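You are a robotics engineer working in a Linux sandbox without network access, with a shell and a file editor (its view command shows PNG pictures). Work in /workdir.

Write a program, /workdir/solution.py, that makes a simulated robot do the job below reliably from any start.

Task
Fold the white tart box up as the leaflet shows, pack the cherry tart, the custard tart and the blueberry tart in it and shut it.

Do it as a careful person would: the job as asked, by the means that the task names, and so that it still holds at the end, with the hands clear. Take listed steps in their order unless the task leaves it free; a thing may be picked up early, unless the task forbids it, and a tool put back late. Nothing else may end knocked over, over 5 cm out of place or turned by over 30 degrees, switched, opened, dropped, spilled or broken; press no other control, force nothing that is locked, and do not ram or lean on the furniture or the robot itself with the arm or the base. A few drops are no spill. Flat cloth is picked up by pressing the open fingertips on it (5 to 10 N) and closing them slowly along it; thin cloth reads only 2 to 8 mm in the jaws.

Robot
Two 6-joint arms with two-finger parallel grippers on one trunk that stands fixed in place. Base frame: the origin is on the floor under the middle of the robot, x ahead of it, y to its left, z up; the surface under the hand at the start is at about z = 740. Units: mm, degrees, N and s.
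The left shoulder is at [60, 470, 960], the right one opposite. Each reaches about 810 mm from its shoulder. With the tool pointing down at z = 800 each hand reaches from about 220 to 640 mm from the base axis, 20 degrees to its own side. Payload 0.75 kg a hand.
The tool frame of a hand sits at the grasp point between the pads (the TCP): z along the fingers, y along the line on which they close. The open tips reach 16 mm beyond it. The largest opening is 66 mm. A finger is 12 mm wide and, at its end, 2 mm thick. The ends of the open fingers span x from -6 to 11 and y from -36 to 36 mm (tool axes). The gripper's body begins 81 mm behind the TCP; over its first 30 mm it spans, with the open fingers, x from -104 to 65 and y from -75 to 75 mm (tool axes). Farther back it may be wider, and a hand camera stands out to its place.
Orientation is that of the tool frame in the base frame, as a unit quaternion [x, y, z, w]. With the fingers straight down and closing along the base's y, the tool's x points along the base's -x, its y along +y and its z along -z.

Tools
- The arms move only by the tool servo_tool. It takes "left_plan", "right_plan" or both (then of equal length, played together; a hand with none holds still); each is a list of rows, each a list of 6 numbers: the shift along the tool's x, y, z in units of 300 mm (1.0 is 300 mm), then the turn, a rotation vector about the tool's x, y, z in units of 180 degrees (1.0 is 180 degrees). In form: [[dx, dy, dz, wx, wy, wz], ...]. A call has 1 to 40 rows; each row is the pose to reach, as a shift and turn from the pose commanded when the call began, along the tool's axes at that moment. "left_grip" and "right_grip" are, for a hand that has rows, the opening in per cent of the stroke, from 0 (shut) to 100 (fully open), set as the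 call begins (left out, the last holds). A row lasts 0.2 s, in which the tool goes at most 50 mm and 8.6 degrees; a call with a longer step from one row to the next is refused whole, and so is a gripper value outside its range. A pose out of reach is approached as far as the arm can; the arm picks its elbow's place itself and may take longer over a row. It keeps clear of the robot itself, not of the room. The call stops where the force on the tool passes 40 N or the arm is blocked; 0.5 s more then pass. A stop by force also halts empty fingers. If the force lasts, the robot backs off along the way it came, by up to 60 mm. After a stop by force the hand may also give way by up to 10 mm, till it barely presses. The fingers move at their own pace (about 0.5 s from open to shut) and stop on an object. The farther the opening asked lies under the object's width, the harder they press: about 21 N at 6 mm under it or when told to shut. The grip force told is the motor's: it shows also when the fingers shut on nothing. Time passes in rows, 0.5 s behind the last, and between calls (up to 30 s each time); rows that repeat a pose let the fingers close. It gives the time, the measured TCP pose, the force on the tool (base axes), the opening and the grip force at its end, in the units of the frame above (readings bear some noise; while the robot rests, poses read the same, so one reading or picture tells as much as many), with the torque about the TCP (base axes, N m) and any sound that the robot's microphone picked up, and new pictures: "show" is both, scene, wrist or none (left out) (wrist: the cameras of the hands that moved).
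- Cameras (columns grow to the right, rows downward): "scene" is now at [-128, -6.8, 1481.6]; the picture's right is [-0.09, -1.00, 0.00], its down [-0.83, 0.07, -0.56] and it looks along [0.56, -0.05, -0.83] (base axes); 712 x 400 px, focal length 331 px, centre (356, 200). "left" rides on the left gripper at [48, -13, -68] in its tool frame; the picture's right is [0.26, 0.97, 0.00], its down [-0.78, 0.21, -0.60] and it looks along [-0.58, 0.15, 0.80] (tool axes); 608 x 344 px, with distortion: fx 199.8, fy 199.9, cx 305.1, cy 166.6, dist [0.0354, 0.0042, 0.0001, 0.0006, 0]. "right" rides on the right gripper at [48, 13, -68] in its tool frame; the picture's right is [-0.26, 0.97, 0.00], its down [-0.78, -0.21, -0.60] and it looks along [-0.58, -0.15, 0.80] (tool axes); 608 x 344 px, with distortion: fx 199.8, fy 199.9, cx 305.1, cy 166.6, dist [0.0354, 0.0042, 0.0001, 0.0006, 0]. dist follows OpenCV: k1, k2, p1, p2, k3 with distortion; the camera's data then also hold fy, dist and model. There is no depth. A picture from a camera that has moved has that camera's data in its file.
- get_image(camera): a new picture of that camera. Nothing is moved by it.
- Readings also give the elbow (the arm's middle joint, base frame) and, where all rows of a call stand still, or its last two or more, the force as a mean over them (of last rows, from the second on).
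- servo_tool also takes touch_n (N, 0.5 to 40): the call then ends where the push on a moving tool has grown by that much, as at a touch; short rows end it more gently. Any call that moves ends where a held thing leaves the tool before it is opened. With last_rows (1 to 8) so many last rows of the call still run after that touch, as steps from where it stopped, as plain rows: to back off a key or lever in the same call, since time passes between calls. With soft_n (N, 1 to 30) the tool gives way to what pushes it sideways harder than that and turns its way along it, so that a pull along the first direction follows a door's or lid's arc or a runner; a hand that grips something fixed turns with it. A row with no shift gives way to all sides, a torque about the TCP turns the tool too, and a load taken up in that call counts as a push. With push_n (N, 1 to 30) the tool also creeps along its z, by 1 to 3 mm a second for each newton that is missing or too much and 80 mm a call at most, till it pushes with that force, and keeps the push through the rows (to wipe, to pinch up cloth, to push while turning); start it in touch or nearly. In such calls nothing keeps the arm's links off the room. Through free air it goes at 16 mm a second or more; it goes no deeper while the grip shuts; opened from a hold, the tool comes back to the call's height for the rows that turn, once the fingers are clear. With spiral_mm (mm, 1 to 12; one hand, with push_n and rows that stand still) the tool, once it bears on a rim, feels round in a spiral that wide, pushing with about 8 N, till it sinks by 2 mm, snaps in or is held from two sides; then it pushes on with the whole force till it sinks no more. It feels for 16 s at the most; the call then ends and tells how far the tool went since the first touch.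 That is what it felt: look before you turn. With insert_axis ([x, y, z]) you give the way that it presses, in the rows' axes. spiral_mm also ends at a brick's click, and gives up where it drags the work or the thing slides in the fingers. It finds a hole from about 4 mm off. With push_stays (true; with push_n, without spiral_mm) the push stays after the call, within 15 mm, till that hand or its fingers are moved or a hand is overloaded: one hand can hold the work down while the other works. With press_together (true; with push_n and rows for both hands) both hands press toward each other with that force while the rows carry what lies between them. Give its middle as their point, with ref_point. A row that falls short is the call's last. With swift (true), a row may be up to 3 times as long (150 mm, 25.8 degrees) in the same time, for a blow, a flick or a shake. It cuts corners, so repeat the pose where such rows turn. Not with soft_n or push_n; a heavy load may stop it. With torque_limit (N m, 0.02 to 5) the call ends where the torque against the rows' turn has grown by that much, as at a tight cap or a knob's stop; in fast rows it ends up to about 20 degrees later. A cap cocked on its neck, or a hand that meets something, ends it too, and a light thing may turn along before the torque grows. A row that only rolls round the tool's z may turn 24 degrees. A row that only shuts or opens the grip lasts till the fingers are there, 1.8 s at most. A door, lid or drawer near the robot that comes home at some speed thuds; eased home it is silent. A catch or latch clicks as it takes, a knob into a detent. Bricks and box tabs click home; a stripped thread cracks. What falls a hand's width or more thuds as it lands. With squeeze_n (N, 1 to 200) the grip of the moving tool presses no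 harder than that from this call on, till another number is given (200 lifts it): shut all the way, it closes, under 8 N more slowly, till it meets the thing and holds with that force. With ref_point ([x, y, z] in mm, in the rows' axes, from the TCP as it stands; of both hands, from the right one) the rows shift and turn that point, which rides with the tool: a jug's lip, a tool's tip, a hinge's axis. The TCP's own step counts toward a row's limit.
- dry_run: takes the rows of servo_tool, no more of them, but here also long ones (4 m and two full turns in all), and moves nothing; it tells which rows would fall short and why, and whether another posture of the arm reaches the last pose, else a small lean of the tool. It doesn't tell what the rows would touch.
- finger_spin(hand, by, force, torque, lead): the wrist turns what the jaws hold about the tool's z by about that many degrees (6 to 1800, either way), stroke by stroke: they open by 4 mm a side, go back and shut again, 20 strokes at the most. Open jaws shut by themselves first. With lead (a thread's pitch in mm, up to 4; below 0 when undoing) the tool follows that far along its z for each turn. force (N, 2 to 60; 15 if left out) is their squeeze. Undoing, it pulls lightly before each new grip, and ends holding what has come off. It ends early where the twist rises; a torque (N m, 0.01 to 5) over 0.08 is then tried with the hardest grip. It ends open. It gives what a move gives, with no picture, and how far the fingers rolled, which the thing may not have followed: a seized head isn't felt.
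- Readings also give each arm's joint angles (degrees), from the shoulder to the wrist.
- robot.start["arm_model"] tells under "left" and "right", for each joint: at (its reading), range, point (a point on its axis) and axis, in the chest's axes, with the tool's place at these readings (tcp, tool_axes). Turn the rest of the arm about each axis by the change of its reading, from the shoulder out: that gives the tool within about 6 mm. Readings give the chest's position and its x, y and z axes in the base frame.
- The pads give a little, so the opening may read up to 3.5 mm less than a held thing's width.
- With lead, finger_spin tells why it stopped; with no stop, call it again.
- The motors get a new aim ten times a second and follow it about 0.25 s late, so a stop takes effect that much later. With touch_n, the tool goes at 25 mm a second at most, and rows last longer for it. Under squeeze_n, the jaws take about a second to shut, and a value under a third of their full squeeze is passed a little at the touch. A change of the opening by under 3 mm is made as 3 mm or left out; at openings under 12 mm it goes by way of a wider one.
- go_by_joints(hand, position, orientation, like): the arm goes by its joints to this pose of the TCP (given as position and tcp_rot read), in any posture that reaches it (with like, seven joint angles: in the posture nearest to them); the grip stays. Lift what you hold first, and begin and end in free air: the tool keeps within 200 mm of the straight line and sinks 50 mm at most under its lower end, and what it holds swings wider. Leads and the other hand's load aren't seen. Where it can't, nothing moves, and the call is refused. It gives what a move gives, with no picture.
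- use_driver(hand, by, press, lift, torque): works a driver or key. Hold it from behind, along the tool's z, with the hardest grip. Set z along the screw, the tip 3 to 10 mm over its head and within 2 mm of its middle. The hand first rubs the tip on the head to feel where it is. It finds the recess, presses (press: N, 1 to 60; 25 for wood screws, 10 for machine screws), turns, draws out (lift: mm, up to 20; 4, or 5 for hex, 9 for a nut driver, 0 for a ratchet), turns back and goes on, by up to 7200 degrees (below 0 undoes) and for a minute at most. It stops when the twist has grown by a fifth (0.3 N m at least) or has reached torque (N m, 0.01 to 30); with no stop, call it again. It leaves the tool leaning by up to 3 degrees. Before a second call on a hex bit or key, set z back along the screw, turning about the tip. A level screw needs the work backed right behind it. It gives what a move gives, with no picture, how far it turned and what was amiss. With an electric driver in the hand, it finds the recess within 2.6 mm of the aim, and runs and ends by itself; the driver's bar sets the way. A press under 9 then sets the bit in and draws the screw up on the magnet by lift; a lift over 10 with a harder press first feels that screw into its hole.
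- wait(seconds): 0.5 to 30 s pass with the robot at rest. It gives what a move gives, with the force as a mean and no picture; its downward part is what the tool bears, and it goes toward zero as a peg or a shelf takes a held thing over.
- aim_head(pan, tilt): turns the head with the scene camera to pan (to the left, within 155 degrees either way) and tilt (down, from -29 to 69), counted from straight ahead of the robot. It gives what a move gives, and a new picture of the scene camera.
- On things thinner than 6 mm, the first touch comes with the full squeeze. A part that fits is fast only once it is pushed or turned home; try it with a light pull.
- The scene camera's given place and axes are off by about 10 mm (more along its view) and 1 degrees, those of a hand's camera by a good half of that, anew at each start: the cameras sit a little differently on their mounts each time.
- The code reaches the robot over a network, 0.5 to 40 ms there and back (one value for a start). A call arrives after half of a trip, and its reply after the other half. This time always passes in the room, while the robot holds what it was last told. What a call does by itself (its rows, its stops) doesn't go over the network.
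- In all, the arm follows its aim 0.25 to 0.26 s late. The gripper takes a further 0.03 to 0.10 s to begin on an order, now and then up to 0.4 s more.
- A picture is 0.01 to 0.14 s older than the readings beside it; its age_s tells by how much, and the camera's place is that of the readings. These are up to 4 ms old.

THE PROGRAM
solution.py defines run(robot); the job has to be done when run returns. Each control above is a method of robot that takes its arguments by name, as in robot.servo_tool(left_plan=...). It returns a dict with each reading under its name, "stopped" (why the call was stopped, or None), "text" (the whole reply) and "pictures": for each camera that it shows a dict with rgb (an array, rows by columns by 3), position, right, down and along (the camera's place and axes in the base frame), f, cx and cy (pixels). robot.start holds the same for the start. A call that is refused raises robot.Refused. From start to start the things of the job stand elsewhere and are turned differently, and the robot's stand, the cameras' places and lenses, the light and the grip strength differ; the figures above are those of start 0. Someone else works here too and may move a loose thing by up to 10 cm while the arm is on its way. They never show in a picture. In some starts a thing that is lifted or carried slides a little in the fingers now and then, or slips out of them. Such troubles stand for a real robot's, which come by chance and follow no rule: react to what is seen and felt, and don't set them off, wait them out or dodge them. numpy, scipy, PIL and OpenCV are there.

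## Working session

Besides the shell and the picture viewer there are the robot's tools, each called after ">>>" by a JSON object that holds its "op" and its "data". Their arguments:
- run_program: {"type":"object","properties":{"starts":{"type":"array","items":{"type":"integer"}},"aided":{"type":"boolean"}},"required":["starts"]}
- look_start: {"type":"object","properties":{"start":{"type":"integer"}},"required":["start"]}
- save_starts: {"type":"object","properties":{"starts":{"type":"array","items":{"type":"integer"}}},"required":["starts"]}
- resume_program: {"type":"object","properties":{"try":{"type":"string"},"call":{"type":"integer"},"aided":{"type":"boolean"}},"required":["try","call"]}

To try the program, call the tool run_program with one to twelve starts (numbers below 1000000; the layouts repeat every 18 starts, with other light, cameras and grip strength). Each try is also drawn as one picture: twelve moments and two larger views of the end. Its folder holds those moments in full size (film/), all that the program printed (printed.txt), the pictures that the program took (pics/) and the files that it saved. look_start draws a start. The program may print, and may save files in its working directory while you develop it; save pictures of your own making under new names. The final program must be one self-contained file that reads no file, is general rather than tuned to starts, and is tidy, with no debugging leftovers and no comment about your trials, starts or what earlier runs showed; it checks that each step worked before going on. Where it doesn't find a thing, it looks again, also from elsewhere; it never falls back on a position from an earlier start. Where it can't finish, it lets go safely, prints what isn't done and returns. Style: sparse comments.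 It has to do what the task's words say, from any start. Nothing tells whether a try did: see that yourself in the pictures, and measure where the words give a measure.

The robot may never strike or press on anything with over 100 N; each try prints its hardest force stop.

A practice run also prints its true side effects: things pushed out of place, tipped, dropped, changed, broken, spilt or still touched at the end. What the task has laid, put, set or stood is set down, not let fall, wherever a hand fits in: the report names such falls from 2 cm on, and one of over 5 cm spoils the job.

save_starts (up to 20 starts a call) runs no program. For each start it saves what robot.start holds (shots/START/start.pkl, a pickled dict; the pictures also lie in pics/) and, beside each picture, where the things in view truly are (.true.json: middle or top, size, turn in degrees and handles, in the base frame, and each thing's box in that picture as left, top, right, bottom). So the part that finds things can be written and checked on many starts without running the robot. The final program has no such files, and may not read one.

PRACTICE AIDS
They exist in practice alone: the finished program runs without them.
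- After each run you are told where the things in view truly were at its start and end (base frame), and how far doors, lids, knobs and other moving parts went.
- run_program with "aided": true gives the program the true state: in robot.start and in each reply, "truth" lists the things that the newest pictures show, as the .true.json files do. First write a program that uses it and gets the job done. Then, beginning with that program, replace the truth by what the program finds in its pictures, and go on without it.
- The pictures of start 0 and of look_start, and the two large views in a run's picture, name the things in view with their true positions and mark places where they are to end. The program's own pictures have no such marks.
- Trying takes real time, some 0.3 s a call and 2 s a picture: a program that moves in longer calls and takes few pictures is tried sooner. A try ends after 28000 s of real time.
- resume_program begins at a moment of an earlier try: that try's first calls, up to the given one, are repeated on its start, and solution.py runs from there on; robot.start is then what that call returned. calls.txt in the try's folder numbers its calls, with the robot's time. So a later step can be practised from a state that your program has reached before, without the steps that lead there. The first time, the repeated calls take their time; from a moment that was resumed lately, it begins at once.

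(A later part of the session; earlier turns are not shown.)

>>> {"op": "run_program", "data": {"starts": [137,142,127,128,129,130,132,134,138,144,146,149], "aided": true}}

```text
start 137: the program ran to its end; ended at 1536 s after 854 calls; force stops 0; side effects: none; picture: runs/098_start137/film.png
truly, at the start (base frame, mm): white tart box middle [302.0, 188.0, 741.0], turned 64.0 degrees; cherry tart middle [466.0, -59.0, 751.0], turned -46.0 degrees; white tart box inside top [300.0, 189.0, 743.0], turned 64.0 degrees; custard tart middle [563.0, -214.0, 751.0], turned -103.0 degrees; blueberry tart middle [591.0, 178.0, 751.0], turned -136.0 degrees; white tart box left front ear middle [357.0, 39.0, 741.0], turned to -0.0 degrees (shut 90.0, open 0.0); white tart box left side middle [254.0, 88.0, 741.0], turned to -0.0 degrees (shut 90.0, open 0.0); white tart box right front ear middle [454.0, 238.0, 741.0], turned to -0.0 degrees (shut 90.0, open 0.0); white tart box front wall middle [406.0, 138.0, 741.0], turned to -0.0 degrees (shut 90.0, open 0.0); white tart box right side middle [350.0, 288.0, 741.0], turned to -0.0 degrees (shut 90.0, open 0.0); white tart box wall top middle [433.0, 125.0, 741.0], turned to -0.0 degrees (shut 90.0, open 0.0); white tart box inner wall middle [460.0, 112.0, 741.0], turned to -0.0 degrees (shut 90.0, open 0.0); white tart box right back ear middle [246.0, 338.0, 741.0], turned to 0.0 degrees (shut 90.0, open 0.0); white tart box back wall middle [198.0, 238.0, 741.0], turned to -0.0 degrees (shut 90.0, open 0.0); leaflet middle [629.0, 384.0, 873.0], turned -44.0 degrees
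truly, at the end (base frame, mm): white tart box middle [413.0, -14.0, 741.0], turned 14.0 degrees; leaflet middle [629.0, 384.0, 873.0], turned -44.0 degrees; white tart box wall top middle [434.0, -97.0, 795.0], turned to 80.2 degrees (shut 90.0, open 0.0); white tart box front wall middle [435.0, -101.0, 768.0], turned to 89.6 degrees (shut 90.0, open 0.0); white tart box inner wall middle [433.0, -94.0, 770.0], turned to 98.9 degrees (shut 90.0, open 0.0); white tart box back wall middle [391.0, 74.0, 768.0], turned to 87.8 degrees (shut 90.0, open 0.0)
truly, parts that move: white tart box left front ear turns from 90 (shut) to 0 (open) degrees: -0 at the start, -69.5 to 149.8 on the way, 89.6 at the end; white tart box left side turns from 90 (shut) to 0 (open) degrees: -0 at the start, -0 to 158.2 on the way, 91.2 at the end; white tart box right front ear turns from 90 (shut) to 0 (open) degrees: -0 at the start, -69.7 to 149.1 on the way, 90 at the end; white tart box front wall turns from 90 (shut) to 0 (open) degrees: -0 at the start, -0.1 to 90.5 on the way, 89.6 at the end; white tart box right side turns from 90 (shut) to 0 (open) degrees: -0 at the start, -0 to 158.2 on the way, 91.1 at the end; white tart box wall top turns from 90 (shut) to 0 (open) degrees: -0 at the start, -1.1 to 97.9 on the way, 80.2 at the end; white tart box inner wall turns from 90 (shut) to 0 (open) degrees: -0 at the start, -0.1 to 110.1 on the way, 98.9 at the end; white tart box right back ear turns from 90 (shut) to 0 (open) degrees: 0 at the start, -69.7 to 152.1 on the way, 90.7 at the end
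The box is folded, packed and shut. calls 854 real 2242

start 142: the program ran to its end; ended at 1539 s after 885 calls; force stops 2, the hardest at 40 N; side effects: none; picture: runs/098_start142/film.png
truly, at the start (base frame, mm): white tart box middle [363.0, 350.0, 741.0], turned 70.0 degrees; cherry tart middle [478.0, 130.0, 751.0], turned -104.0 degrees; white tart box inside top [362.0, 350.0, 743.0], turned 70.0 degrees; custard tart middle [562.0, -8.0, 751.0], turned 80.0 degrees; blueberry tart middle [368.0, 55.0, 751.0], turned 75.0 degrees; leaflet middle [573.0, 525.0, 873.0], turned -34.0 degrees; white tart box right side middle [401.0, 454.0, 741.0], turned to -0.0 degrees (shut 90.0, open 0.0); white tart box right back ear middle [293.0, 493.0, 741.0], turned to 0.0 degrees (shut 90.0, open 0.0); white tart box right front ear middle [509.0, 414.0, 741.0], turned to -0.0 degrees (shut 90.0, open 0.0); white tart box back wall middle [255.0, 390.0, 741.0], turned to -0.0 degrees (shut 90.0, open 0.0); white tart box front wall middle [472.0, 310.0, 741.0], turned to -0.0 degrees (shut 90.0, open 0.0); white tart box wall top middle [500.0, 300.0, 741.0], turned to -0.0 degrees (shut 90.0, open 0.0); white tart box right lid wing middle [182.0, 523.0, 741.0], turned to 0.0 degrees (shut 90.0, open 0.0); white tart box left side middle [325.0, 246.0, 741.0], turned to -0.0 degrees (shut 90.0, open 0.0); white tart box inner wall middle [528.0, 290.0, 741.0], turned to -0.0 degrees (shut 90.0, open 0.0); white tart box lid middle [151.0, 428.0, 741.0], turned to 0.0 degrees (shut 90.0, open 0.0)
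truly, at the end (base frame, mm): leaflet middle [573.0, 525.0, 873.0], turned -34.0 degrees; white tart box wall top middle [457.0, -93.0, 795.0], turned to 81.3 degrees (shut 90.0, open 0.0); white tart box front wall middle [458.0, -97.0, 768.0], turned to 89.5 degrees (shut 90.0, open 0.0); white tart box back wall middle [415.0, 78.0, 768.0], turned to 87.8 degrees (shut 90.0, open 0.0); white tart box inner wall middle [456.0, -90.0, 769.0], turned to 97.8 degrees (shut 90.0, open 0.0)
truly, parts that move: white tart box right side turns from 90 (shut) to 0 (open) degrees: -0 at the start, -0 to 157.7 on the way, 90.5 at the end; white tart box right back ear turns from 90 (shut) to 0 (open) degrees: 0 at the start, -67.9 to 151.1 on the way, 90.1 at the end; white tart box right front ear turns from 90 (shut) to 0 (open) degrees: -0 at the start, -67.9 to 150.4 on the way, 89.6 at the end; white tart box back wall turns from 90 (shut) to 0 (open) degrees: -0 at the start, -1.9 to 90.5 on the way, 87.8 at the end; white tart box front wall turns from 90 (shut) to 0 (open) degrees: -0 at the start, -0.2 to 90.7 on the way, 89.5 at the end; white tart box wall top turns from 90 (shut) to 0 (open) degrees: -0 at the start, -0.3 to 97.6 on the way, 81.3 at the end; white tart box right lid wing turns from 90 (shut) to 0 (open) degrees: 0 at the start, 0 to 153.3 on the way, 90.9 at the end; white tart box left side turns from 90 (shut) to 0 (open) degrees: -0 at the start, -0 to 154.6 on the way, 89.6 at the end
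The box is folded, packed and shut. calls 885 real 2127

start 127: the program ran to its end; ended at 1445 s after 820 calls; force stops 0; side effects: none; picture: runs/098_start127/film.png
truly, at the start (base frame, mm): white tart box middle [388.0, 39.0, 741.0], turned -6.0 degrees; cherry tart middle [397.0, -339.0, 751.0], turned 87.0 degrees; white tart box inside top [388.0, 41.0, 743.0], turned -6.0 degrees; custard tart middle [274.0, -266.0, 751.0], turned -176.0 degrees; blueberry tart middle [498.0, -368.0, 751.0], turned -64.0 degrees; white tart box left side middle [278.0, 51.0, 741.0], turned to -0.0 degrees (shut 90.0, open 0.0); white tart box left front ear middle [265.0, -63.0, 741.0], turned to -0.0 degrees (shut 90.0, open 0.0); white tart box left back ear middle [290.0, 166.0, 741.0], turned to 0.0 degrees (shut 90.0, open 0.0); white tart box front wall middle [375.0, -76.0, 741.0], turned to -0.0 degrees (shut 90.0, open 0.0); white tart box back wall middle [400.0, 154.0, 741.0], turned to -0.0 degrees (shut 90.0, open 0.0); white tart box wall top middle [372.0, -105.0, 741.0], turned to -0.0 degrees (shut 90.0, open 0.0); white tart box inner wall middle [369.0, -135.0, 741.0], turned to -0.0 degrees (shut 90.0, open 0.0); white tart box right side middle [498.0, 28.0, 741.0], turned to -0.0 degrees (shut 90.0, open 0.0); white tart box right front ear middle [485.0, -87.0, 741.0], turned to -0.0 degrees (shut 90.0, open 0.0); white tart box left lid wing middle [312.0, 278.0, 741.0], turned to 0.0 degrees (shut 90.0, open 0.0); white tart box right back ear middle [510.0, 142.0, 741.0], turned to 0.0 degrees (shut 90.0, open 0.0)
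truly, at the end (base frame, mm): white tart box middle [440.0, -17.0, 741.0], turned 8.0 degrees; white tart box wall top middle [452.0, -102.0, 795.0], turned to 80.6 degrees (shut 90.0, open 0.0); white tart box front wall middle [452.0, -105.0, 768.0], turned to 89.6 degrees (shut 90.0, open 0.0); white tart box inner wall middle [451.0, -98.0, 769.0], turned to 98.5 degrees (shut 90.0, open 0.0); white tart box back wall middle [427.0, 72.0, 768.0], turned to 87.8 degrees (shut 90.0, open 0.0)
truly, parts that move: white tart box left side turns from 90 (shut) to 0 (open) degrees: -0 at the start, -0 to 159 on the way, 91.2 at the end; white tart box left front ear turns from 90 (shut) to 0 (open) degrees: -0 at the start, -72.2 to 150.5 on the way, 89.6 at the end; white tart box left back ear turns from 90 (shut) to 0 (open) degrees: 0 at the start, -72.1 to 152 on the way, 90.5 at the end; white tart box front wall turns from 90 (shut) to 0 (open) degrees: -0 at the start, -0.1 to 90.8 on the way, 89.6 at the end; white tart box back wall turns from 90 (shut) to 0 (open) degrees: -0 at the start, -1.8 to 90.5 on the way, 87.8 at the end; white tart box wall top turns from 90 (shut) to 0 (open) degrees: -0 at the start, -0.5 to 97.6 on the way, 80.6 at the end; white tart box inner wall turns from 90 (shut) to 0 (open) degrees: -0 at the start, -0 to 109.8 on the way, 98.5 at the end; white tart box right side turns from 90 (shut) to 0 (open) degrees: -0 at the start, -0 to 156.1 on the way, 90.3 at the end
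The box is folded, packed and shut. calls 820 real 2070

start 128: the program ran to its end; ended at 1341 s after 767 calls; force stops 0; side effects: none; picture: runs/098_start128/film.png
truly, at the start (base frame, mm): white tart box middle [395.0, 27.0, 741.0], turned 18.0 degrees; cherry tart middle [568.0, -279.0, 751.0], turned 30.0 degrees; white tart box inside top [394.0, 29.0, 743.0], turned 18.0 degrees; custard tart middle [444.0, -247.0, 751.0], turned 32.0 degrees; blueberry tart middle [316.0, -269.0, 751.0], turned 1.0 degrees; white tart box left side middle [290.0, -8.0, 741.0], turned to -0.0 degrees (shut 90.0, open 0.0); white tart box front wall middle [431.0, -83.0, 741.0], turned to -0.0 degrees (shut 90.0, open 0.0); white tart box back wall middle [358.0, 137.0, 741.0], turned to -0.0 degrees (shut 90.0, open 0.0); white tart box left front ear middle [326.0, -117.0, 741.0], turned to -0.0 degrees (shut 90.0, open 0.0); white tart box left back ear middle [254.0, 101.0, 741.0], turned to 0.0 degrees (shut 90.0, open 0.0); white tart box wall top middle [441.0, -111.0, 741.0], turned to -0.0 degrees (shut 90.0, open 0.0); white tart box right side middle [500.0, 62.0, 741.0], turned to -0.0 degrees (shut 90.0, open 0.0); white tart box inner wall middle [450.0, -139.0, 741.0], turned to -0.0 degrees (shut 90.0, open 0.0); white tart box right front ear middle [536.0, -47.0, 741.0], turned to -0.0 degrees (shut 90.0, open 0.0); white tart box right back ear middle [463.0, 171.0, 741.0], turned to 0.0 degrees (shut 90.0, open 0.0); white tart box lid middle [323.0, 242.0, 741.0], turned to 0.0 degrees (shut 90.0, open 0.0)
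truly, at the end (base frame, mm): white tart box middle [437.0, -16.0, 741.0], turned 13.0 degrees; white tart box wall top middle [457.0, -100.0, 795.0], turned to 87.0 degrees (shut 90.0, open 0.0); white tart box front wall middle [458.0, -103.0, 768.0], turned to 89.5 degrees (shut 90.0, open 0.0); white tart box inner wall middle [456.0, -96.0, 769.0], turned to 92.2 degrees (shut 90.0, open 0.0); white tart box back wall middle [417.0, 72.0, 768.0], turned to 87.8 degrees (shut 90.0, open 0.0)
truly, parts that move: white tart box left side turns from 90 (shut) to 0 (open) degrees: -0 at the start, -0 to 157.6 on the way, 90.2 at the end; white tart box front wall turns from 90 (shut) to 0 (open) degrees: -0 at the start, -0.1 to 90.7 on the way, 89.5 at the end; white tart box back wall turns from 90 (shut) to 0 (open) degrees: -0 at the start, -0.5 to 90.5 on the way, 87.8 at the end; white tart box left front ear turns from 90 (shut) to 0 (open) degrees: -0 at the start, -67.7 to 149.7 on the way, 89.6 at the end; white tart box left back ear turns from 90 (shut) to 0 (open) degrees: 0 at the start, -67.6 to 151.3 on the way, 90.4 at the end; white tart box wall top turns from 90 (shut) to 0 (open) degrees: -0 at the start, -0.4 to 97.6 on the way, 87 at the end; white tart box right side turns from 90 (shut) to 0 (open) degrees: -0 at the start, -0 to 157.5 on the way, 90.1 at the end; white tart box inner wall turns from 90 (shut) to 0 (open) degrees: -0 at the start, -0.2 to 109 on the way, 92.2 at the end
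The box is folded, packed and shut. calls 767 real 1953

start 129: the program ran to its end; ended at 1435 s after 764 calls; force stops 3, the hardest at 40 N; side effects: none; picture: runs/098_start129/film.png
truly, at the start (base frame, mm): white tart box middle [462.0, 34.0, 741.0], turned -17.0 degrees; cherry tart middle [267.0, -274.0, 751.0], turned -86.0 degrees; white tart box inside top [463.0, 36.0, 743.0], turned -17.0 degrees; custard tart middle [369.0, -310.0, 751.0], turned -54.0 degrees; blueberry tart middle [545.0, -369.0, 751.0], turned -43.0 degrees; white tart box left side middle [356.0, 66.0, 741.0], turned to -0.0 degrees (shut 90.0, open 0.0); white tart box left front ear middle [323.0, -44.0, 741.0], turned to -0.0 degrees (shut 90.0, open 0.0); white tart box front wall middle [428.0, -77.0, 741.0], turned to -0.0 degrees (shut 90.0, open 0.0); white tart box wall top middle [420.0, -105.0, 741.0], turned to -0.0 degrees (shut 90.0, open 0.0); white tart box left back ear middle [390.0, 176.0, 741.0], turned to 0.0 degrees (shut 90.0, open 0.0); white tart box inner wall middle [411.0, -134.0, 741.0], turned to -0.0 degrees (shut 90.0, open 0.0); white tart box back wall middle [496.0, 145.0, 741.0], turned to -0.0 degrees (shut 90.0, open 0.0); white tart box right side middle [568.0, 2.0, 741.0], turned to -0.0 degrees (shut 90.0, open 0.0); white tart box right front ear middle [534.0, -108.0, 741.0], turned to -0.0 degrees (shut 90.0, open 0.0); white tart box right back ear middle [601.0, 112.0, 741.0], turned to 0.0 degrees (shut 90.0, open 0.0); white tart box left lid wing middle [433.0, 283.0, 741.0], turned to 0.0 degrees (shut 90.0, open 0.0)
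truly, at the end (base frame, mm): white tart box middle [435.0, -3.0, 741.0], turned 8.0 degrees; white tart box wall top middle [446.0, -88.0, 795.0], turned to 80.3 degrees (shut 90.0, open 0.0); white tart box back wall middle [423.0, 87.0, 768.0], turned to 87.7 degrees (shut 90.0, open 0.0); white tart box front wall middle [447.0, -91.0, 768.0], turned to 89.6 degrees (shut 90.0, open 0.0); white tart box inner wall middle [446.0, -84.0, 769.0], turned to 98.8 degrees (shut 90.0, open 0.0)
truly, parts that move: white tart box left side turns from 90 (shut) to 0 (open) degrees: -0 at the start, -0 to 156.2 on the way, 91 at the end; white tart box left front ear turns from 90 (shut) to 0 (open) degrees: -0 at the start, -63.3 to 149.3 on the way, 89.6 at the end; white tart box front wall turns from 90 (shut) to 0 (open) degrees: -0 at the start, -0.2 to 90.5 on the way, 89.6 at the end; white tart box wall top turns from 90 (shut) to 0 (open) degrees: -0 at the start, -0 to 97.5 on the way, 80.3 at the end; white tart box left back ear turns from 90 (shut) to 0 (open) degrees: 0 at the start, -63.2 to 148.9 on the way, 90.1 at the end; white tart box inner wall turns from 90 (shut) to 0 (open) degrees: -0 at the start, -0 to 109.4 on the way, 98.8 at the end; white tart box back wall turns from 90 (shut) to 0 (open) degrees: -0 at the start, -0.2 to 90.5 on the way, 87.7 at the end; white tart box right side turns from 90 (shut) to 0 (open) degrees: -0 at the start, -0 to 158.1 on the way, 90.8 at the end
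The box is folded, packed and shut. calls 764 real 2040

start 130: the program ran to its end; ended at 1437 s after 807 calls; force stops 0; side effects: none; picture: runs/098_start130/film.png
truly, at the start (base frame, mm): white tart box middle [437.0, 5.0, 741.0], turned -9.0 degrees; cherry tart middle [396.0, -294.0, 751.0], turned 25.0 degrees; white tart box inside top [437.0, 6.0, 743.0], turned -9.0 degrees; custard tart middle [588.0, -271.0, 751.0], turned 115.0 degrees; blueberry tart middle [295.0, -316.0, 751.0], turned 10.0 degrees; white tart box left side middle [327.0, 21.0, 741.0], turned to -0.0 degrees (shut 90.0, open 0.0); white tart box left front ear middle [310.0, -92.0, 741.0], turned to -0.0 degrees (shut 90.0, open 0.0); white tart box left back ear middle [345.0, 135.0, 741.0], turned to 0.0 degrees (shut 90.0, open 0.0); white tart box front wall middle [419.0, -110.0, 741.0], turned to -0.0 degrees (shut 90.0, open 0.0); white tart box wall top middle [415.0, -139.0, 741.0], turned to -0.0 degrees (shut 90.0, open 0.0); white tart box inner wall middle [410.0, -168.0, 741.0], turned to -0.0 degrees (shut 90.0, open 0.0); white tart box back wall middle [454.0, 119.0, 741.0], turned to -0.0 degrees (shut 90.0, open 0.0); white tart box right side middle [546.0, -12.0, 741.0], turned to -0.0 degrees (shut 90.0, open 0.0); white tart box right front ear middle [529.0, -126.0, 741.0], turned to -0.0 degrees (shut 90.0, open 0.0); white tart box left lid wing middle [372.0, 247.0, 741.0], turned to 0.0 degrees (shut 90.0, open 0.0); white tart box right back ear middle [563.0, 102.0, 741.0], turned to 0.0 degrees (shut 90.0, open 0.0)
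truly, at the end (base frame, mm): white tart box wall top middle [443.0, -84.0, 795.0], turned to 80.5 degrees (shut 90.0, open 0.0); white tart box back wall middle [419.0, 91.0, 768.0], turned to 87.7 degrees (shut 90.0, open 0.0); white tart box front wall middle [444.0, -87.0, 768.0], turned to 89.5 degrees (shut 90.0, open 0.0); white tart box inner wall middle [443.0, -80.0, 769.0], turned to 98.6 degrees (shut 90.0, open 0.0)
truly, parts that move: white tart box left side turns from 90 (shut) to 0 (open) degrees: -0 at the start, -0 to 157.3 on the way, 90 at the end; white tart box left front ear turns from 90 (shut) to 0 (open) degrees: -0 at the start, -66.7 to 149.6 on the way, 89.6 at the end; white tart box left back ear turns from 90 (shut) to 0 (open) degrees: 0 at the start, -66.7 to 151.1 on the way, 90.1 at the end; white tart box front wall turns from 90 (shut) to 0 (open) degrees: -0 at the start, -0.1 to 90.7 on the way, 89.5 at the end; white tart box wall top turns from 90 (shut) to 0 (open) degrees: -0 at the start, -0.1 to 97.5 on the way, 80.5 at the end; white tart box inner wall turns from 90 (shut) to 0 (open) degrees: -0 at the start, -0.2 to 109.7 on the way, 98.6 at the end; white tart box back wall turns from 90 (shut) to 0 (open) degrees: -0 at the start, -0.6 to 90.5 on the way, 87.7 at the end; white tart box right side turns from 90 (shut) to 0 (open) degrees: -0 at the start, -0 to 157.7 on the way, 89.9 at the end
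The box is folded, packed and shut. calls 807 real 2097

start 132: the program ran to its end; ended at 1483 s after 831 calls; force stops 0; side effects: none; picture: runs/098_start132/film.png
truly, at the start (base frame, mm): white tart box middle [398.0, 47.0, 741.0], turned 12.0 degrees; cherry tart middle [324.0, -234.0, 751.0], turned 120.0 degrees; white tart box inside top [398.0, 49.0, 743.0], turned 12.0 degrees; custard tart middle [427.0, -218.0, 751.0], turned 20.0 degrees; blueberry tart middle [676.0, -257.0, 751.0], turned 104.0 degrees; white tart box left side middle [290.0, 24.0, 741.0], turned to -0.0 degrees (shut 90.0, open 0.0); white tart box back wall middle [374.0, 160.0, 741.0], turned to -0.0 degrees (shut 90.0, open 0.0); white tart box left back ear middle [266.0, 136.0, 741.0], turned to 0.0 degrees (shut 90.0, open 0.0); white tart box inner wall middle [435.0, -124.0, 741.0], turned to -0.0 degrees (shut 90.0, open 0.0); white tart box right side middle [507.0, 70.0, 741.0], turned to -0.0 degrees (shut 90.0, open 0.0); white tart box front wall middle [423.0, -66.0, 741.0], turned to -0.0 degrees (shut 90.0, open 0.0); white tart box wall top middle [429.0, -95.0, 741.0], turned to -0.0 degrees (shut 90.0, open 0.0); white tart box left front ear middle [314.0, -89.0, 741.0], turned to -0.0 degrees (shut 90.0, open 0.0); white tart box right back ear middle [482.0, 183.0, 741.0], turned to 0.0 degrees (shut 90.0, open 0.0); white tart box lid middle [351.0, 268.0, 741.0], turned to -0.0 degrees (shut 90.0, open 0.0); white tart box left lid wing middle [252.0, 251.0, 741.0], turned to 0.0 degrees (shut 90.0, open 0.0)
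truly, at the end (base frame, mm): white tart box middle [436.0, 0.0, 741.0], turned 8.0 degrees; white tart box wall top middle [448.0, -85.0, 795.0], turned to 89.5 degrees (shut 90.0, open 0.0); white tart box back wall middle [423.0, 89.0, 768.0], turned to 87.8 degrees (shut 90.0, open 0.0); white tart box front wall middle [449.0, -88.0, 768.0], turned to 89.5 degrees (shut 90.0, open 0.0); white tart box inner wall middle [448.0, -81.0, 768.0], turned to 89.8 degrees (shut 90.0, open 0.0)
truly, parts that move: white tart box left side turns from 90 (shut) to 0 (open) degrees: -0 at the start, -0 to 158.2 on the way, 90.4 at the end; white tart box back wall turns from 90 (shut) to 0 (open) degrees: -0 at the start, -0.8 to 90.5 on the way, 87.8 at the end; white tart box left back ear turns from 90 (shut) to 0 (open) degrees: 0 at the start, -69.5 to 151.4 on the way, 90.2 at the end; white tart box inner wall turns from 90 (shut) to 0 (open) degrees: -0 at the start, -0.2 to 99.9 on the way, 89.8 at the end; white tart box right side turns from 90 (shut) to 0 (open) degrees: -0 at the start, -0 to 157.1 on the way, 89.9 at the end; white tart box front wall turns from 90 (shut) to 0 (open) degrees: -0 at the start, -0.1 to 90.6 on the way, 89.5 at the end; white tart box wall top turns from 90 (shut) to 0 (open) degrees: -0 at the start, -0 to 97.5 on the way, 89.5 at the end; white tart box left front ear turns from 90 (shut) to 0 (open) degrees: -0 at the start, -69.6 to 149.2 on the way, 89.6 at the end
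The box is folded, packed and shut. calls 831 real 2111

start 134: the program ran to its end; ended at 1403 s after 788 calls; force stops 0; side effects: none; picture: runs/098_start134/film.png
truly, at the start (base frame, mm): white tart box middle [397.0, 5.0, 741.0], turned -4.0 degrees; cherry tart middle [278.0, -252.0, 751.0], turned 103.0 degrees; white tart box inside top [397.0, 6.0, 743.0], turned -4.0 degrees; custard tart middle [487.0, -296.0, 751.0], turned 114.0 degrees; blueberry tart middle [589.0, -265.0, 751.0], turned 117.0 degrees; white tart box left side middle [286.0, 12.0, 741.0], turned to -0.0 degrees (shut 90.0, open 0.0); white tart box left front ear middle [279.0, -103.0, 741.0], turned to -0.0 degrees (shut 90.0, open 0.0); white tart box left back ear middle [294.0, 127.0, 741.0], turned to 0.0 degrees (shut 90.0, open 0.0); white tart box front wall middle [389.0, -111.0, 741.0], turned to -0.0 degrees (shut 90.0, open 0.0); white tart box wall top middle [387.0, -141.0, 741.0], turned to -0.0 degrees (shut 90.0, open 0.0); white tart box back wall middle [404.0, 120.0, 741.0], turned to -0.0 degrees (shut 90.0, open 0.0); white tart box inner wall middle [385.0, -170.0, 741.0], turned to -0.0 degrees (shut 90.0, open 0.0); white tart box right side middle [507.0, -3.0, 741.0], turned to -0.0 degrees (shut 90.0, open 0.0); white tart box right front ear middle [499.0, -118.0, 741.0], turned to -0.0 degrees (shut 90.0, open 0.0); white tart box left lid wing middle [312.0, 240.0, 741.0], turned to 0.0 degrees (shut 90.0, open 0.0); white tart box right back ear middle [514.0, 112.0, 741.0], turned to 0.0 degrees (shut 90.0, open 0.0)
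truly, at the end (base frame, mm): white tart box middle [438.0, 0.0, 741.0], turned 8.0 degrees; white tart box wall top middle [450.0, -85.0, 795.0], turned to 80.6 degrees (shut 90.0, open 0.0); white tart box back wall middle [425.0, 89.0, 768.0], turned to 87.8 degrees (shut 90.0, open 0.0); white tart box front wall middle [451.0, -89.0, 768.0], turned to 89.5 degrees (shut 90.0, open 0.0); white tart box inner wall middle [450.0, -82.0, 769.0], turned to 98.6 degrees (shut 90.0, open 0.0)
truly, parts that move: white tart box left side turns from 90 (shut) to 0 (open) degrees: -0 at the start, -0 to 158.5 on the way, 89.8 at the end; white tart box left front ear turns from 90 (shut) to 0 (open) degrees: -0 at the start, -70.6 to 149.4 on the way, 89.6 at the end; white tart box left back ear turns from 90 (shut) to 0 (open) degrees: 0 at the start, -70.5 to 151.5 on the way, 90.5 at the end; white tart box front wall turns from 90 (shut) to 0 (open) degrees: -0 at the start, -0.1 to 90.5 on the way, 89.5 at the end; white tart box wall top turns from 90 (shut) to 0 (open) degrees: -0 at the start, -0 to 97.6 on the way, 80.6 at the end; white tart box back wall turns from 90 (shut) to 0 (open) degrees: -0 at the start, -0.8 to 90.5 on the way, 87.8 at the end; white tart box inner wall turns from 90 (shut) to 0 (open) degrees: -0 at the start, -0 to 109.3 on the way, 98.6 at the end; white tart box right side turns from 90 (shut) to 0 (open) degrees: -0 at the start, -0 to 156.8 on the way, 90 at the end
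The box is folded, packed and shut. calls 788 real 2077

start 138: the program ran to its end; ended at 1315 s after 723 calls; force stops 0; side effects: none; picture: runs/098_start138/film.png
truly, at the start (base frame, mm): white tart box middle [417.0, -8.0, 741.0], turned -3.0 degrees; cherry tart middle [585.0, -252.0, 751.0], turned 57.0 degrees; white tart box inside top [417.0, -6.0, 743.0], turned -3.0 degrees; custard tart middle [325.0, -323.0, 751.0], turned -54.0 degrees; blueberry tart middle [498.0, -298.0, 751.0], turned -8.0 degrees; white tart box left side middle [307.0, -2.0, 741.0], turned to -0.0 degrees (shut 90.0, open 0.0); white tart box left front ear middle [301.0, -117.0, 741.0], turned to -0.0 degrees (shut 90.0, open 0.0); white tart box left back ear middle [313.0, 113.0, 741.0], turned to 0.0 degrees (shut 90.0, open 0.0); white tart box front wall middle [412.0, -123.0, 741.0], turned to -0.0 degrees (shut 90.0, open 0.0); white tart box back wall middle [423.0, 108.0, 741.0], turned to -0.0 degrees (shut 90.0, open 0.0); white tart box wall top middle [410.0, -153.0, 741.0], turned to -0.0 degrees (shut 90.0, open 0.0); white tart box inner wall middle [409.0, -182.0, 741.0], turned to -0.0 degrees (shut 90.0, open 0.0); white tart box right side middle [528.0, -13.0, 741.0], turned to -0.0 degrees (shut 90.0, open 0.0); white tart box left lid wing middle [329.0, 227.0, 741.0], turned to 0.0 degrees (shut 90.0, open 0.0); white tart box right front ear middle [522.0, -128.0, 741.0], turned to -0.0 degrees (shut 90.0, open 0.0); white tart box right back ear middle [533.0, 102.0, 741.0], turned to 0.0 degrees (shut 90.0, open 0.0)
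truly, at the end (base frame, mm): white tart box middle [435.0, -20.0, 741.0], turned 13.0 degrees; white tart box wall top middle [454.0, -104.0, 795.0], turned to 80.8 degrees (shut 90.0, open 0.0); white tart box front wall middle [455.0, -107.0, 768.0], turned to 89.5 degrees (shut 90.0, open 0.0); white tart box inner wall middle [453.0, -100.0, 769.0], turned to 98.3 degrees (shut 90.0, open 0.0); white tart box back wall middle [415.0, 68.0, 768.0], turned to 87.8 degrees (shut 90.0, open 0.0)
truly, parts that move: white tart box left side turns from 90 (shut) to 0 (open) degrees: -0 at the start, -0 to 157.9 on the way, 89.9 at the end; white tart box left front ear turns from 90 (shut) to 0 (open) degrees: -0 at the start, -68.8 to 149.4 on the way, 89.6 at the end; white tart box left back ear turns from 90 (shut) to 0 (open) degrees: 0 at the start, -68.8 to 151.9 on the way, 90.6 at the end; white tart box front wall turns from 90 (shut) to 0 (open) degrees: -0 at the start, -0.1 to 90.8 on the way, 89.5 at the end; white tart box back wall turns from 90 (shut) to 0 (open) degrees: -0 at the start, -0.5 to 90.5 on the way, 87.8 at the end; white tart box wall top turns from 90 (shut) to 0 (open) degrees: -0 at the start, -0.3 to 97.5 on the way, 80.8 at the end; white tart box inner wall turns from 90 (shut) to 0 (open) degrees: -0 at the start, -0 to 109.2 on the way, 98.3 at the end; white tart box right side turns from 90 (shut) to 0 (open) degrees: -0 at the start, -0 to 157.7 on the way, 90.5 at the end
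The box is folded, packed and shut. calls 723 real 1960

start 144: the program ran to its end; ended at 1587 s after 924 calls; force stops 0; side effects: none; picture: runs/098_start144/film.png
truly, at the start (base frame, mm): white tart box middle [405.0, 266.0, 741.0], turned 67.0 degrees; cherry tart middle [355.0, 37.0, 751.0], turned 77.0 degrees; white tart box inside top [404.0, 267.0, 743.0], turned 67.0 degrees; custard tart middle [522.0, -59.0, 751.0], turned 163.0 degrees; blueberry tart middle [615.0, 45.0, 751.0], turned -29.0 degrees; leaflet middle [589.0, 468.0, 873.0], turned -38.0 degrees; white tart box right side middle [449.0, 368.0, 741.0], turned to -0.0 degrees (shut 90.0, open 0.0); white tart box right back ear middle [343.0, 413.0, 741.0], turned to 0.0 degrees (shut 90.0, open 0.0); white tart box left front ear middle [467.0, 119.0, 741.0], turned to -0.0 degrees (shut 90.0, open 0.0); white tart box right front ear middle [555.0, 322.0, 741.0], turned to -0.0 degrees (shut 90.0, open 0.0); white tart box left side middle [361.0, 165.0, 741.0], turned to -0.0 degrees (shut 90.0, open 0.0); white tart box back wall middle [299.0, 312.0, 741.0], turned to -0.0 degrees (shut 90.0, open 0.0); white tart box front wall middle [512.0, 220.0, 741.0], turned to -0.0 degrees (shut 90.0, open 0.0); white tart box wall top middle [539.0, 209.0, 741.0], turned to -0.0 degrees (shut 90.0, open 0.0); white tart box right lid wing middle [234.0, 449.0, 741.0], turned to 0.0 degrees (shut 90.0, open 0.0); white tart box inner wall middle [566.0, 197.0, 741.0], turned to -0.0 degrees (shut 90.0, open 0.0)
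truly, at the end (base frame, mm): white tart box middle [433.0, -24.0, 741.0], turned 14.0 degrees; leaflet middle [589.0, 468.0, 873.0], turned -38.0 degrees; white tart box wall top middle [454.0, -107.0, 795.0], turned to 80.7 degrees (shut 90.0, open 0.0); white tart box front wall middle [455.0, -110.0, 768.0], turned to 89.5 degrees (shut 90.0, open 0.0); white tart box inner wall middle [453.0, -104.0, 769.0], turned to 98.4 degrees (shut 90.0, open 0.0); white tart box left side middle [351.0, -45.0, 768.0], turned to 90.1 degrees (shut 90.0, open 0.0); white tart box back wall middle [410.0, 63.0, 768.0], turned to 87.7 degrees (shut 90.0, open 0.0)
truly, parts that move: white tart box right side turns from 90 (shut) to 0 (open) degrees: -0 at the start, -0 to 157.1 on the way, 90.1 at the end; white tart box right back ear turns from 90 (shut) to 0 (open) degrees: 0 at the start, -66.2 to 151.3 on the way, 90.3 at the end; white tart box left front ear turns from 90 (shut) to 0 (open) degrees: -0 at the start, -68.1 to 149.1 on the way, 89.6 at the end; white tart box right front ear turns from 90 (shut) to 0 (open) degrees: -0 at the start, -66.3 to 149.6 on the way, 89.7 at the end; white tart box left side turns from 90 (shut) to 0 (open) degrees: -0 at the start, -0 to 157.7 on the way, 90.1 at the end; white tart box back wall turns from 90 (shut) to 0 (open) degrees: -0 at the start, -1.2 to 90.5 on the way, 87.7 at the end; white tart box front wall turns from 90 (shut) to 0 (open) degrees: -0 at the start, -0.1 to 90.6 on the way, 89.5 at the end; white tart box wall top turns from 90 (shut) to 0 (open) degrees: -0 at the start, -0.5 to 97.8 on the way, 80.7 at the end
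The box is folded, packed and shut. calls 924 real 2268

start 146: the program ran to its end; ended at 1408 s after 820 calls; force stops 0; side effects: none; picture: runs/098_start146/film.png
truly, at the start (base frame, mm): white tart box middle [395.0, 27.0, 741.0], turned 18.0 degrees; cherry tart middle [568.0, -279.0, 751.0], turned 30.0 degrees; white tart box inside top [394.0, 29.0, 743.0], turned 18.0 degrees; custard tart middle [444.0, -247.0, 751.0], turned 32.0 degrees; blueberry tart middle [316.0, -269.0, 751.0], turned 1.0 degrees; white tart box left side middle [290.0, -8.0, 741.0], turned to -0.0 degrees (shut 90.0, open 0.0); white tart box back wall middle [358.0, 137.0, 741.0], turned to -0.0 degrees (shut 90.0, open 0.0); white tart box left back ear middle [254.0, 101.0, 741.0], turned to 0.0 degrees (shut 90.0, open 0.0); white tart box front wall middle [431.0, -83.0, 741.0], turned to -0.0 degrees (shut 90.0, open 0.0); white tart box right side middle [500.0, 62.0, 741.0], turned to -0.0 degrees (shut 90.0, open 0.0); white tart box left front ear middle [326.0, -117.0, 741.0], turned to -0.0 degrees (shut 90.0, open 0.0); white tart box right back ear middle [463.0, 171.0, 741.0], turned to 0.0 degrees (shut 90.0, open 0.0); white tart box wall top middle [441.0, -111.0, 741.0], turned to -0.0 degrees (shut 90.0, open 0.0); white tart box lid middle [323.0, 242.0, 741.0], turned to 0.0 degrees (shut 90.0, open 0.0); white tart box inner wall middle [450.0, -139.0, 741.0], turned to -0.0 degrees (shut 90.0, open 0.0); white tart box right front ear middle [536.0, -47.0, 741.0], turned to -0.0 degrees (shut 90.0, open 0.0)
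truly, at the end (base frame, mm): white tart box wall top middle [447.0, -102.0, 795.0], turned to 80.8 degrees (shut 90.0, open 0.0); white tart box front wall middle [447.0, -105.0, 768.0], turned to 89.5 degrees (shut 90.0, open 0.0); white tart box inner wall middle [446.0, -98.0, 769.0], turned to 98.4 degrees (shut 90.0, open 0.0); white tart box back wall middle [422.0, 73.0, 768.0], turned to 87.7 degrees (shut 90.0, open 0.0)
truly, parts that move: white tart box left side turns from 90 (shut) to 0 (open) degrees: -0 at the start, -0 to 156.7 on the way, 90.3 at the end; white tart box back wall turns from 90 (shut) to 0 (open) degrees: -0 at the start, -1.3 to 90.5 on the way, 87.7 at the end; white tart box left back ear turns from 90 (shut) to 0 (open) degrees: 0 at the start, -64.9 to 151.3 on the way, 90.2 at the end; white tart box front wall turns from 90 (shut) to 0 (open) degrees: -0 at the start, -0.1 to 90.6 on the way, 89.5 at the end; white tart box right side turns from 90 (shut) to 0 (open) degrees: -0 at the start, -0 to 158.8 on the way, 90.7 at the end; white tart box left front ear turns from 90 (shut) to 0 (open) degrees: -0 at the start, -65 to 150.4 on the way, 89.6 at the end; white tart box right back ear turns from 90 (shut) to 0 (open) degrees: 0 at the start, -71.4 to 152.3 on the way, 90.7 at the end; white tart box wall top turns from 90 (shut) to 0 (open) degrees: -0 at the start, -0.4 to 97 on the way, 80.8 at the end
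The box is folded, packed and shut. calls 820 real 1999

start 149: the program ran to its end; ended at 1525 s after 844 calls; force stops 0; side effects: none; picture: runs/098_start149/film.png
truly, at the start (base frame, mm): white tart box middle [316.0, 259.0, 741.0], turned 33.0 degrees; cherry tart middle [455.0, -103.0, 751.0], turned -141.0 degrees; white tart box inside top [315.0, 260.0, 743.0], turned 33.0 degrees; custard tart middle [569.0, 186.0, 751.0], turned -167.0 degrees; blueberry tart middle [546.0, 27.0, 751.0], turned 23.0 degrees; leaflet middle [605.0, 429.0, 873.0], turned -46.0 degrees; white tart box right side middle [408.0, 319.0, 741.0], turned to -0.0 degrees (shut 90.0, open 0.0); white tart box right front ear middle [471.0, 223.0, 741.0], turned to -0.0 degrees (shut 90.0, open 0.0); white tart box right back ear middle [345.0, 415.0, 741.0], turned to 0.0 degrees (shut 90.0, open 0.0); white tart box front wall middle [379.0, 162.0, 741.0], turned to -0.0 degrees (shut 90.0, open 0.0); white tart box wall top middle [395.0, 137.0, 741.0], turned to -0.0 degrees (shut 90.0, open 0.0); white tart box back wall middle [252.0, 356.0, 741.0], turned to -0.0 degrees (shut 90.0, open 0.0); white tart box inner wall middle [412.0, 112.0, 741.0], turned to -0.0 degrees (shut 90.0, open 0.0); white tart box right lid wing middle [274.0, 506.0, 741.0], turned to 0.0 degrees (shut 90.0, open 0.0); white tart box left side middle [223.0, 198.0, 741.0], turned to -0.0 degrees (shut 90.0, open 0.0); white tart box left front ear middle [286.0, 102.0, 741.0], turned to -0.0 degrees (shut 90.0, open 0.0)
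truly, at the end (base frame, mm): white tart box middle [423.0, -18.0, 741.0], turned 13.0 degrees; leaflet middle [605.0, 429.0, 873.0], turned -46.0 degrees; white tart box wall top middle [442.0, -102.0, 795.0], turned to 81.0 degrees (shut 90.0, open 0.0); white tart box front wall middle [443.0, -105.0, 768.0], turned to 89.5 degrees (shut 90.0, open 0.0); white tart box inner wall middle [441.0, -98.0, 769.0], turned to 98.1 degrees (shut 90.0, open 0.0); white tart box back wall middle [402.0, 70.0, 768.0], turned to 87.7 degrees (shut 90.0, open 0.0)
truly, parts that move: white tart box right side turns from 90 (shut) to 0 (open) degrees: -0 at the start, -0 to 157.1 on the way, 90 at the end; white tart box right front ear turns from 90 (shut) to 0 (open) degrees: -0 at the start, -66.2 to 148.9 on the way, 90 at the end; white tart box right back ear turns from 90 (shut) to 0 (open) degrees: 0 at the start, -66.1 to 151.4 on the way, 90.3 at the end; white tart box front wall turns from 90 (shut) to 0 (open) degrees: -0 at the start, -0.1 to 90.9 on the way, 89.5 at the end; white tart box wall top turns from 90 (shut) to 0 (open) degrees: -0 at the start, -0 to 97.5 on the way, 81 at the end; white tart box back wall turns from 90 (shut) to 0 (open) degrees: -0 at the start, -0.9 to 90.5 on the way, 87.7 at the end; white tart box inner wall turns from 90 (shut) to 0 (open) degrees: -0 at the start, -0 to 109.8 on the way, 98.1 at the end; white tart box right lid wing turns from 90 (shut) to 0 (open) degrees: 0 at the start, 0 to 148.1 on the way, 88.3 at the end
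The box is folded, packed and shut. calls 844 real 2230
```

```bash
cd /workdir && for d in runs/098_*; do echo "--- $d"; sed -n '/fold the far back ear/,$p' $d/dev.txt | grep -v -E "^#|^==|anchor|left the tool|carry|tarts off|calls|The box" | grep -v -E "waited.*(nbe=1[45]|fbe=1[45])" | sed -e 's/ l F.*//' -e 's/ r F.*//' -e 's/^ *//' | tr '\n' '|' | cut -c1-900; echo; done
```

```text
--- runs/098_start127
slide 485 to (435 -15 -76)|twist 507 far back ear slant -10 room 14|twist 521 near back ear slant -20 room 7|twist 537 near back ear slant -10 room 8|612 waited d(2 4 -0.1) bac=88 lid=14 nbe=90 fbe=90|twist 616 far wing slant 15 room 19|627 waited d(2 4 -0.2) bac=40 lid=4 fla=-20 nbe=90 fw=153|twist 632 near wing slant 30 room 6|643 waited d(3 4 0.0) fla=-34 nw=156 nbe=90 fbe=90|slide 655 to (435 -15 -82)|twist 681 flap slant 68 room 9|690 waited d(1 4 0.1) fla=121|w 39.8|794 tipped d(3 4 0.4) fla=58 fw=90|805 tucked d(2 5 0.4) fw=90|

--- runs/098_start128
slide 474 to (435 -15 -76)|twist 499 far back ear slant -10 room 12|twist 514 near back ear slant -20 room 7|591 waited d(-1 1 0.3) bac=89 lid=12 nbe=90|twist 595 far wing slant 15 room 15|606 waited d(-0 0 0.4) bac=41 lid=3 fla=-20 nbe=90 fw=154|twist 611 near wing slant 30 room -6|621 waited d(-1 1 0.3) fla=-34 nw=155 nbe=90|twist 626 flap slant 68 room -7|635 waited d(-1 1 0.6) fla=120 nbe=90|742 tipped d(-0 1 0.1) top=87 inn=92 fw=92|752 tucked d(-3 1 0.3) top=87 inn=92 fw=92|

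--- runs/098_start129
slide 444 to (435 -15 -76)|twist 466 far back ear slant -10 room 16|twist 481 near back ear slant -20 room 9|554 waited d(1 1 0.1) bac=85 lid=21 fla=29 nbe=89 fbe=91|twist 558 far wing slant 20 room 4|567 waited d(-1 1 0.1) bac=41 lid=6 fla=-18 nbe=89 fw=153 fbe=91|twist 572 near wing slant 30 room 8|584 waited d(-1 1 0.2) lid=8 fla=-34 nw=151 nbe=89 fbe=91|slide 596 to (435 0 -82)|twist 620 flap slant 68 room -2|630 waited d(-1 2 0.2) lid=13 fla=119 nw=90 fbe=91|pack the cherry tart: a hand finds no room for its work|set the cherry tart aside: a hand finds no room for its work|make room: the tarts are in the way|738 tipped d(-0 0 -0.0) fw=91|749 tucked d(1 0 -0.2) fw=91|

--- runs/098_start130
slide 502 to (435 -15 -76)|twist 522 far back ear slant -10 room 18|twist 537 near back ear slant -20 room 6|604 waited d(-2 -1 0.3) bac=86 lid=18 nbe=90 fbe=90|twist 608 far wing slant 15 room 22|619 waited d(-2 -0 0.7) lid=6 fla=-19 nbe=90 fw=152|twist 624 near wing slant 30 room 7|633 waited d(-1 0 0.8) bac=36 lid=10 fla=-35 nw=155 nbe=90 fw=90|slide 645 to (435 0 -82)|twist 667 flap slant 68 room -2|676 waited d(-2 -1 0.1) fla=120|781 tipped d(-1 -1 0.2) fw=90|792 tucked d(-1 -0 0.5) fw=90|

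--- runs/098_start132
slide 464 to (435 -15 -76)|twist 488 far back ear slant -10 room 15|twist 504 near back ear slant -20 room 13|twist 521 near back ear slant -10 room 10|621 waited d(-0 1 -0.3) bac=88 lid=16 nbe=90 fbe=91|twist 625 far wing slant 15 room 18|636 waited d(-0 1 0.2) lid=6 fla=-19 nbe=90 fw=152|twist 641 near wing slant 30 room 10|653 waited d(0 2 -0.1) fla=-37 nw=156 nbe=90|slide 665 to (435 0 -82)|twist 688 flap slant 68 room 2|698 waited d(-1 2 -0.3) fla=120|804 tipped d(-0 1 -0.5) top=90 inn=90 nw=92 fw=90|816 tucked d(-0 1 -0.4) top=90 inn=90 nw=92 fw=90|

--- runs/098_start134
slide 477 to (435 -15 -76)|twist 499 far back ear slant -10 room 14|twist 514 near back ear slant -20 room 3|585 waited d(3 4 0.1) bac=84 lid=21|twist 589 far wing slant 15 room 24|601 waited d(1 4 0.5) bac=38 lid=8 fla=-19 nbe=91 fw=153|twist 606 near wing slant 30 room 13|615 waited d(2 3 0.4) lid=9 fla=-35 nw=152|slide 627 to (435 0 -82)|twist 649 flap slant 68 room 0|658 waited d(1 3 0.2) lid=13 fla=120 nw=91|763 tipped d(2 3 0.1)|773 tucked d(2 3 0.1)|

--- runs/098_start137
slide 485 to (435 -15 -76)|twist 505 far back ear slant -10 room 13|twist 520 near back ear slant -20 room 5|590 waited d(0 -1 -0.0) bac=88 lid=14 nbe=90 fbe=91|slide 601 to (415 -30 -76)|twist 628 far wing slant 15 room 0|639 waited d(0 -1 0.0) lid=2 fla=-21 nbe=90 fw=151|twist 644 near wing slant 25 room 1|654 waited d(0 -2 0.1) fla=-26 nw=155 nbe=90|slide 666 to (435 -15 -82)|twist 690 flap slant 68 room 12|700 waited d(0 -1 -0.0) fla=120 nw=90 fw=90|slide 788 to (415 -15 -76)|826 tipped d(0 -1 0.1) nw=90 fw=90|839 tucked d(0 -1 0.1) lid=83 fla=94 nw=90 fw=90|

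--- runs/098_start138
slide 432 to (435 -15 -76)|twist 456 far back ear slant -10 room 13|twist 473 near back ear slant -20 room 6|545 waited d(5 -4 -0.4) bac=85 lid=19 fla=32|twist 549 far wing slant 15 room 21|558 waited d(5 -4 -0.3) lid=7 fla=-19 fw=153|twist 563 near wing slant 25 room -2|574 waited d(4 -3 -0.3) fla=-24 nw=154|twist 579 flap slant 68 room -5|589 waited d(4 -4 -0.1) fla=121|697 tipped d(5 -4 -0.4) nw=90 fw=91|708 tucked d(4 -4 -0.4) nw=90 fw=91|

--- runs/098_start142
slide 592 to (435 -15 -76)|twist 618 far back ear slant -10 room 13|twist 633 near back ear slant -20 room 10|709 waited d(0 -1 0.4) bac=87 lid=14 nbe=90 fbe=90|twist 713 far wing slant 15 room 17|724 waited d(-1 -0 0.2) fla=-20 nbe=90 fw=153 fbe=90|twist 729 near wing slant 30 room 1|739 waited d(-2 -1 0.5) fla=-37 nw=156 nbe=89 fbe=90|twist 744 flap slant 68 room -12|755 waited d(1 -2 1.1) fla=120 nw=91 nbe=89 fbe=90|857 tipped d(-0 -2 0.2) bac=90 lid=54 nw=91|870 tucked d(-1 -1 0.4) nw=91|

--- runs/098_start144
slide 590 to (435 -15 -76)|twist 611 far back ear slant -10 room 14|twist 628 near back ear slant -20 room 7|728 waited d(-7 1 0.9) bac=87 lid=15 nbe=90|twist 732 far wing slant 10 room 1|743 waited d(-9 1 -0.3) bac=42 lid=2 fla=-16 nbe=90 fw=153|twist 748 near wing slant 10 room -3|757 waited d(-5 1 0.7) lid=-3 fla=-23 nw=151|twist 762 flap slant 68 room 14|771 waited d(-7 0 1.3) bac=38 fla=120|w 38.2|slide 859 to (435 -30 -76)|899 tipped d(-5 2 1.3) bac=90 lid=55 nw=90 fw=91|909 tucked d(-7 3 1.5) nw=90 fw=91|

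--- runs/098_start146
slide 492 to (435 -15 -76)|twist 516 far back ear slant -10 room 13|twist 531 near back ear slant -20 room 10|610 waited d(-0 2 0.2) bac=88 lid=13 nbe=90|twist 614 far wing slant 15 room 17|624 waited d(0 1 0.4) bac=42 lid=2 fla=-21 nbe=90 fw=154|twist 629 near wing slant 30 room 6|638 waited d(-1 2 0.5) fla=-33 nw=154 nbe=90|slide 650 to (435 -15 -82)|twist 676 flap slant 68 room 5|687 waited d(-1 1 0.2) fla=121 nbe=90|794 tipped d(-0 1 -0.4) fw=90|805 tucked d(-1 2 0.1) fw=90|

--- runs/098_start149
slide 501 to (435 -15 -76)|twist 522 far back ear slant -10 room 18|twist 537 far back ear slant -10 room 20|twist 553 near back ear slant -20 room 9|626 waited d(-0 -9 -0.3) bac=88 lid=12 nbe=90 fbe=90|twist 630 far wing slant 10 room -1|640 waited d(-2 -9 0.2) bac=44 lid=-3 fla=-23 nbe=90 fw=148 fbe=90|twist 645 near wing slant 10 room -3|654 waited d(1 -8 -0.2) fla=-24 nw=152 fw=88 fbe=90|slide 666 to (435 -15 -82)|twist 688 flap slant 68 room 9|698 waited d(1 -8 -0.1) bac=34 lid=1 fla=119 nw=91 fbe=90|w 40.0|slide 785 to (435 -15 -76)|818 tipped d(-1 -8 -0.0) bac=90 nw=91|829 tucked d(-1 -8 0.3) nw=91|
```

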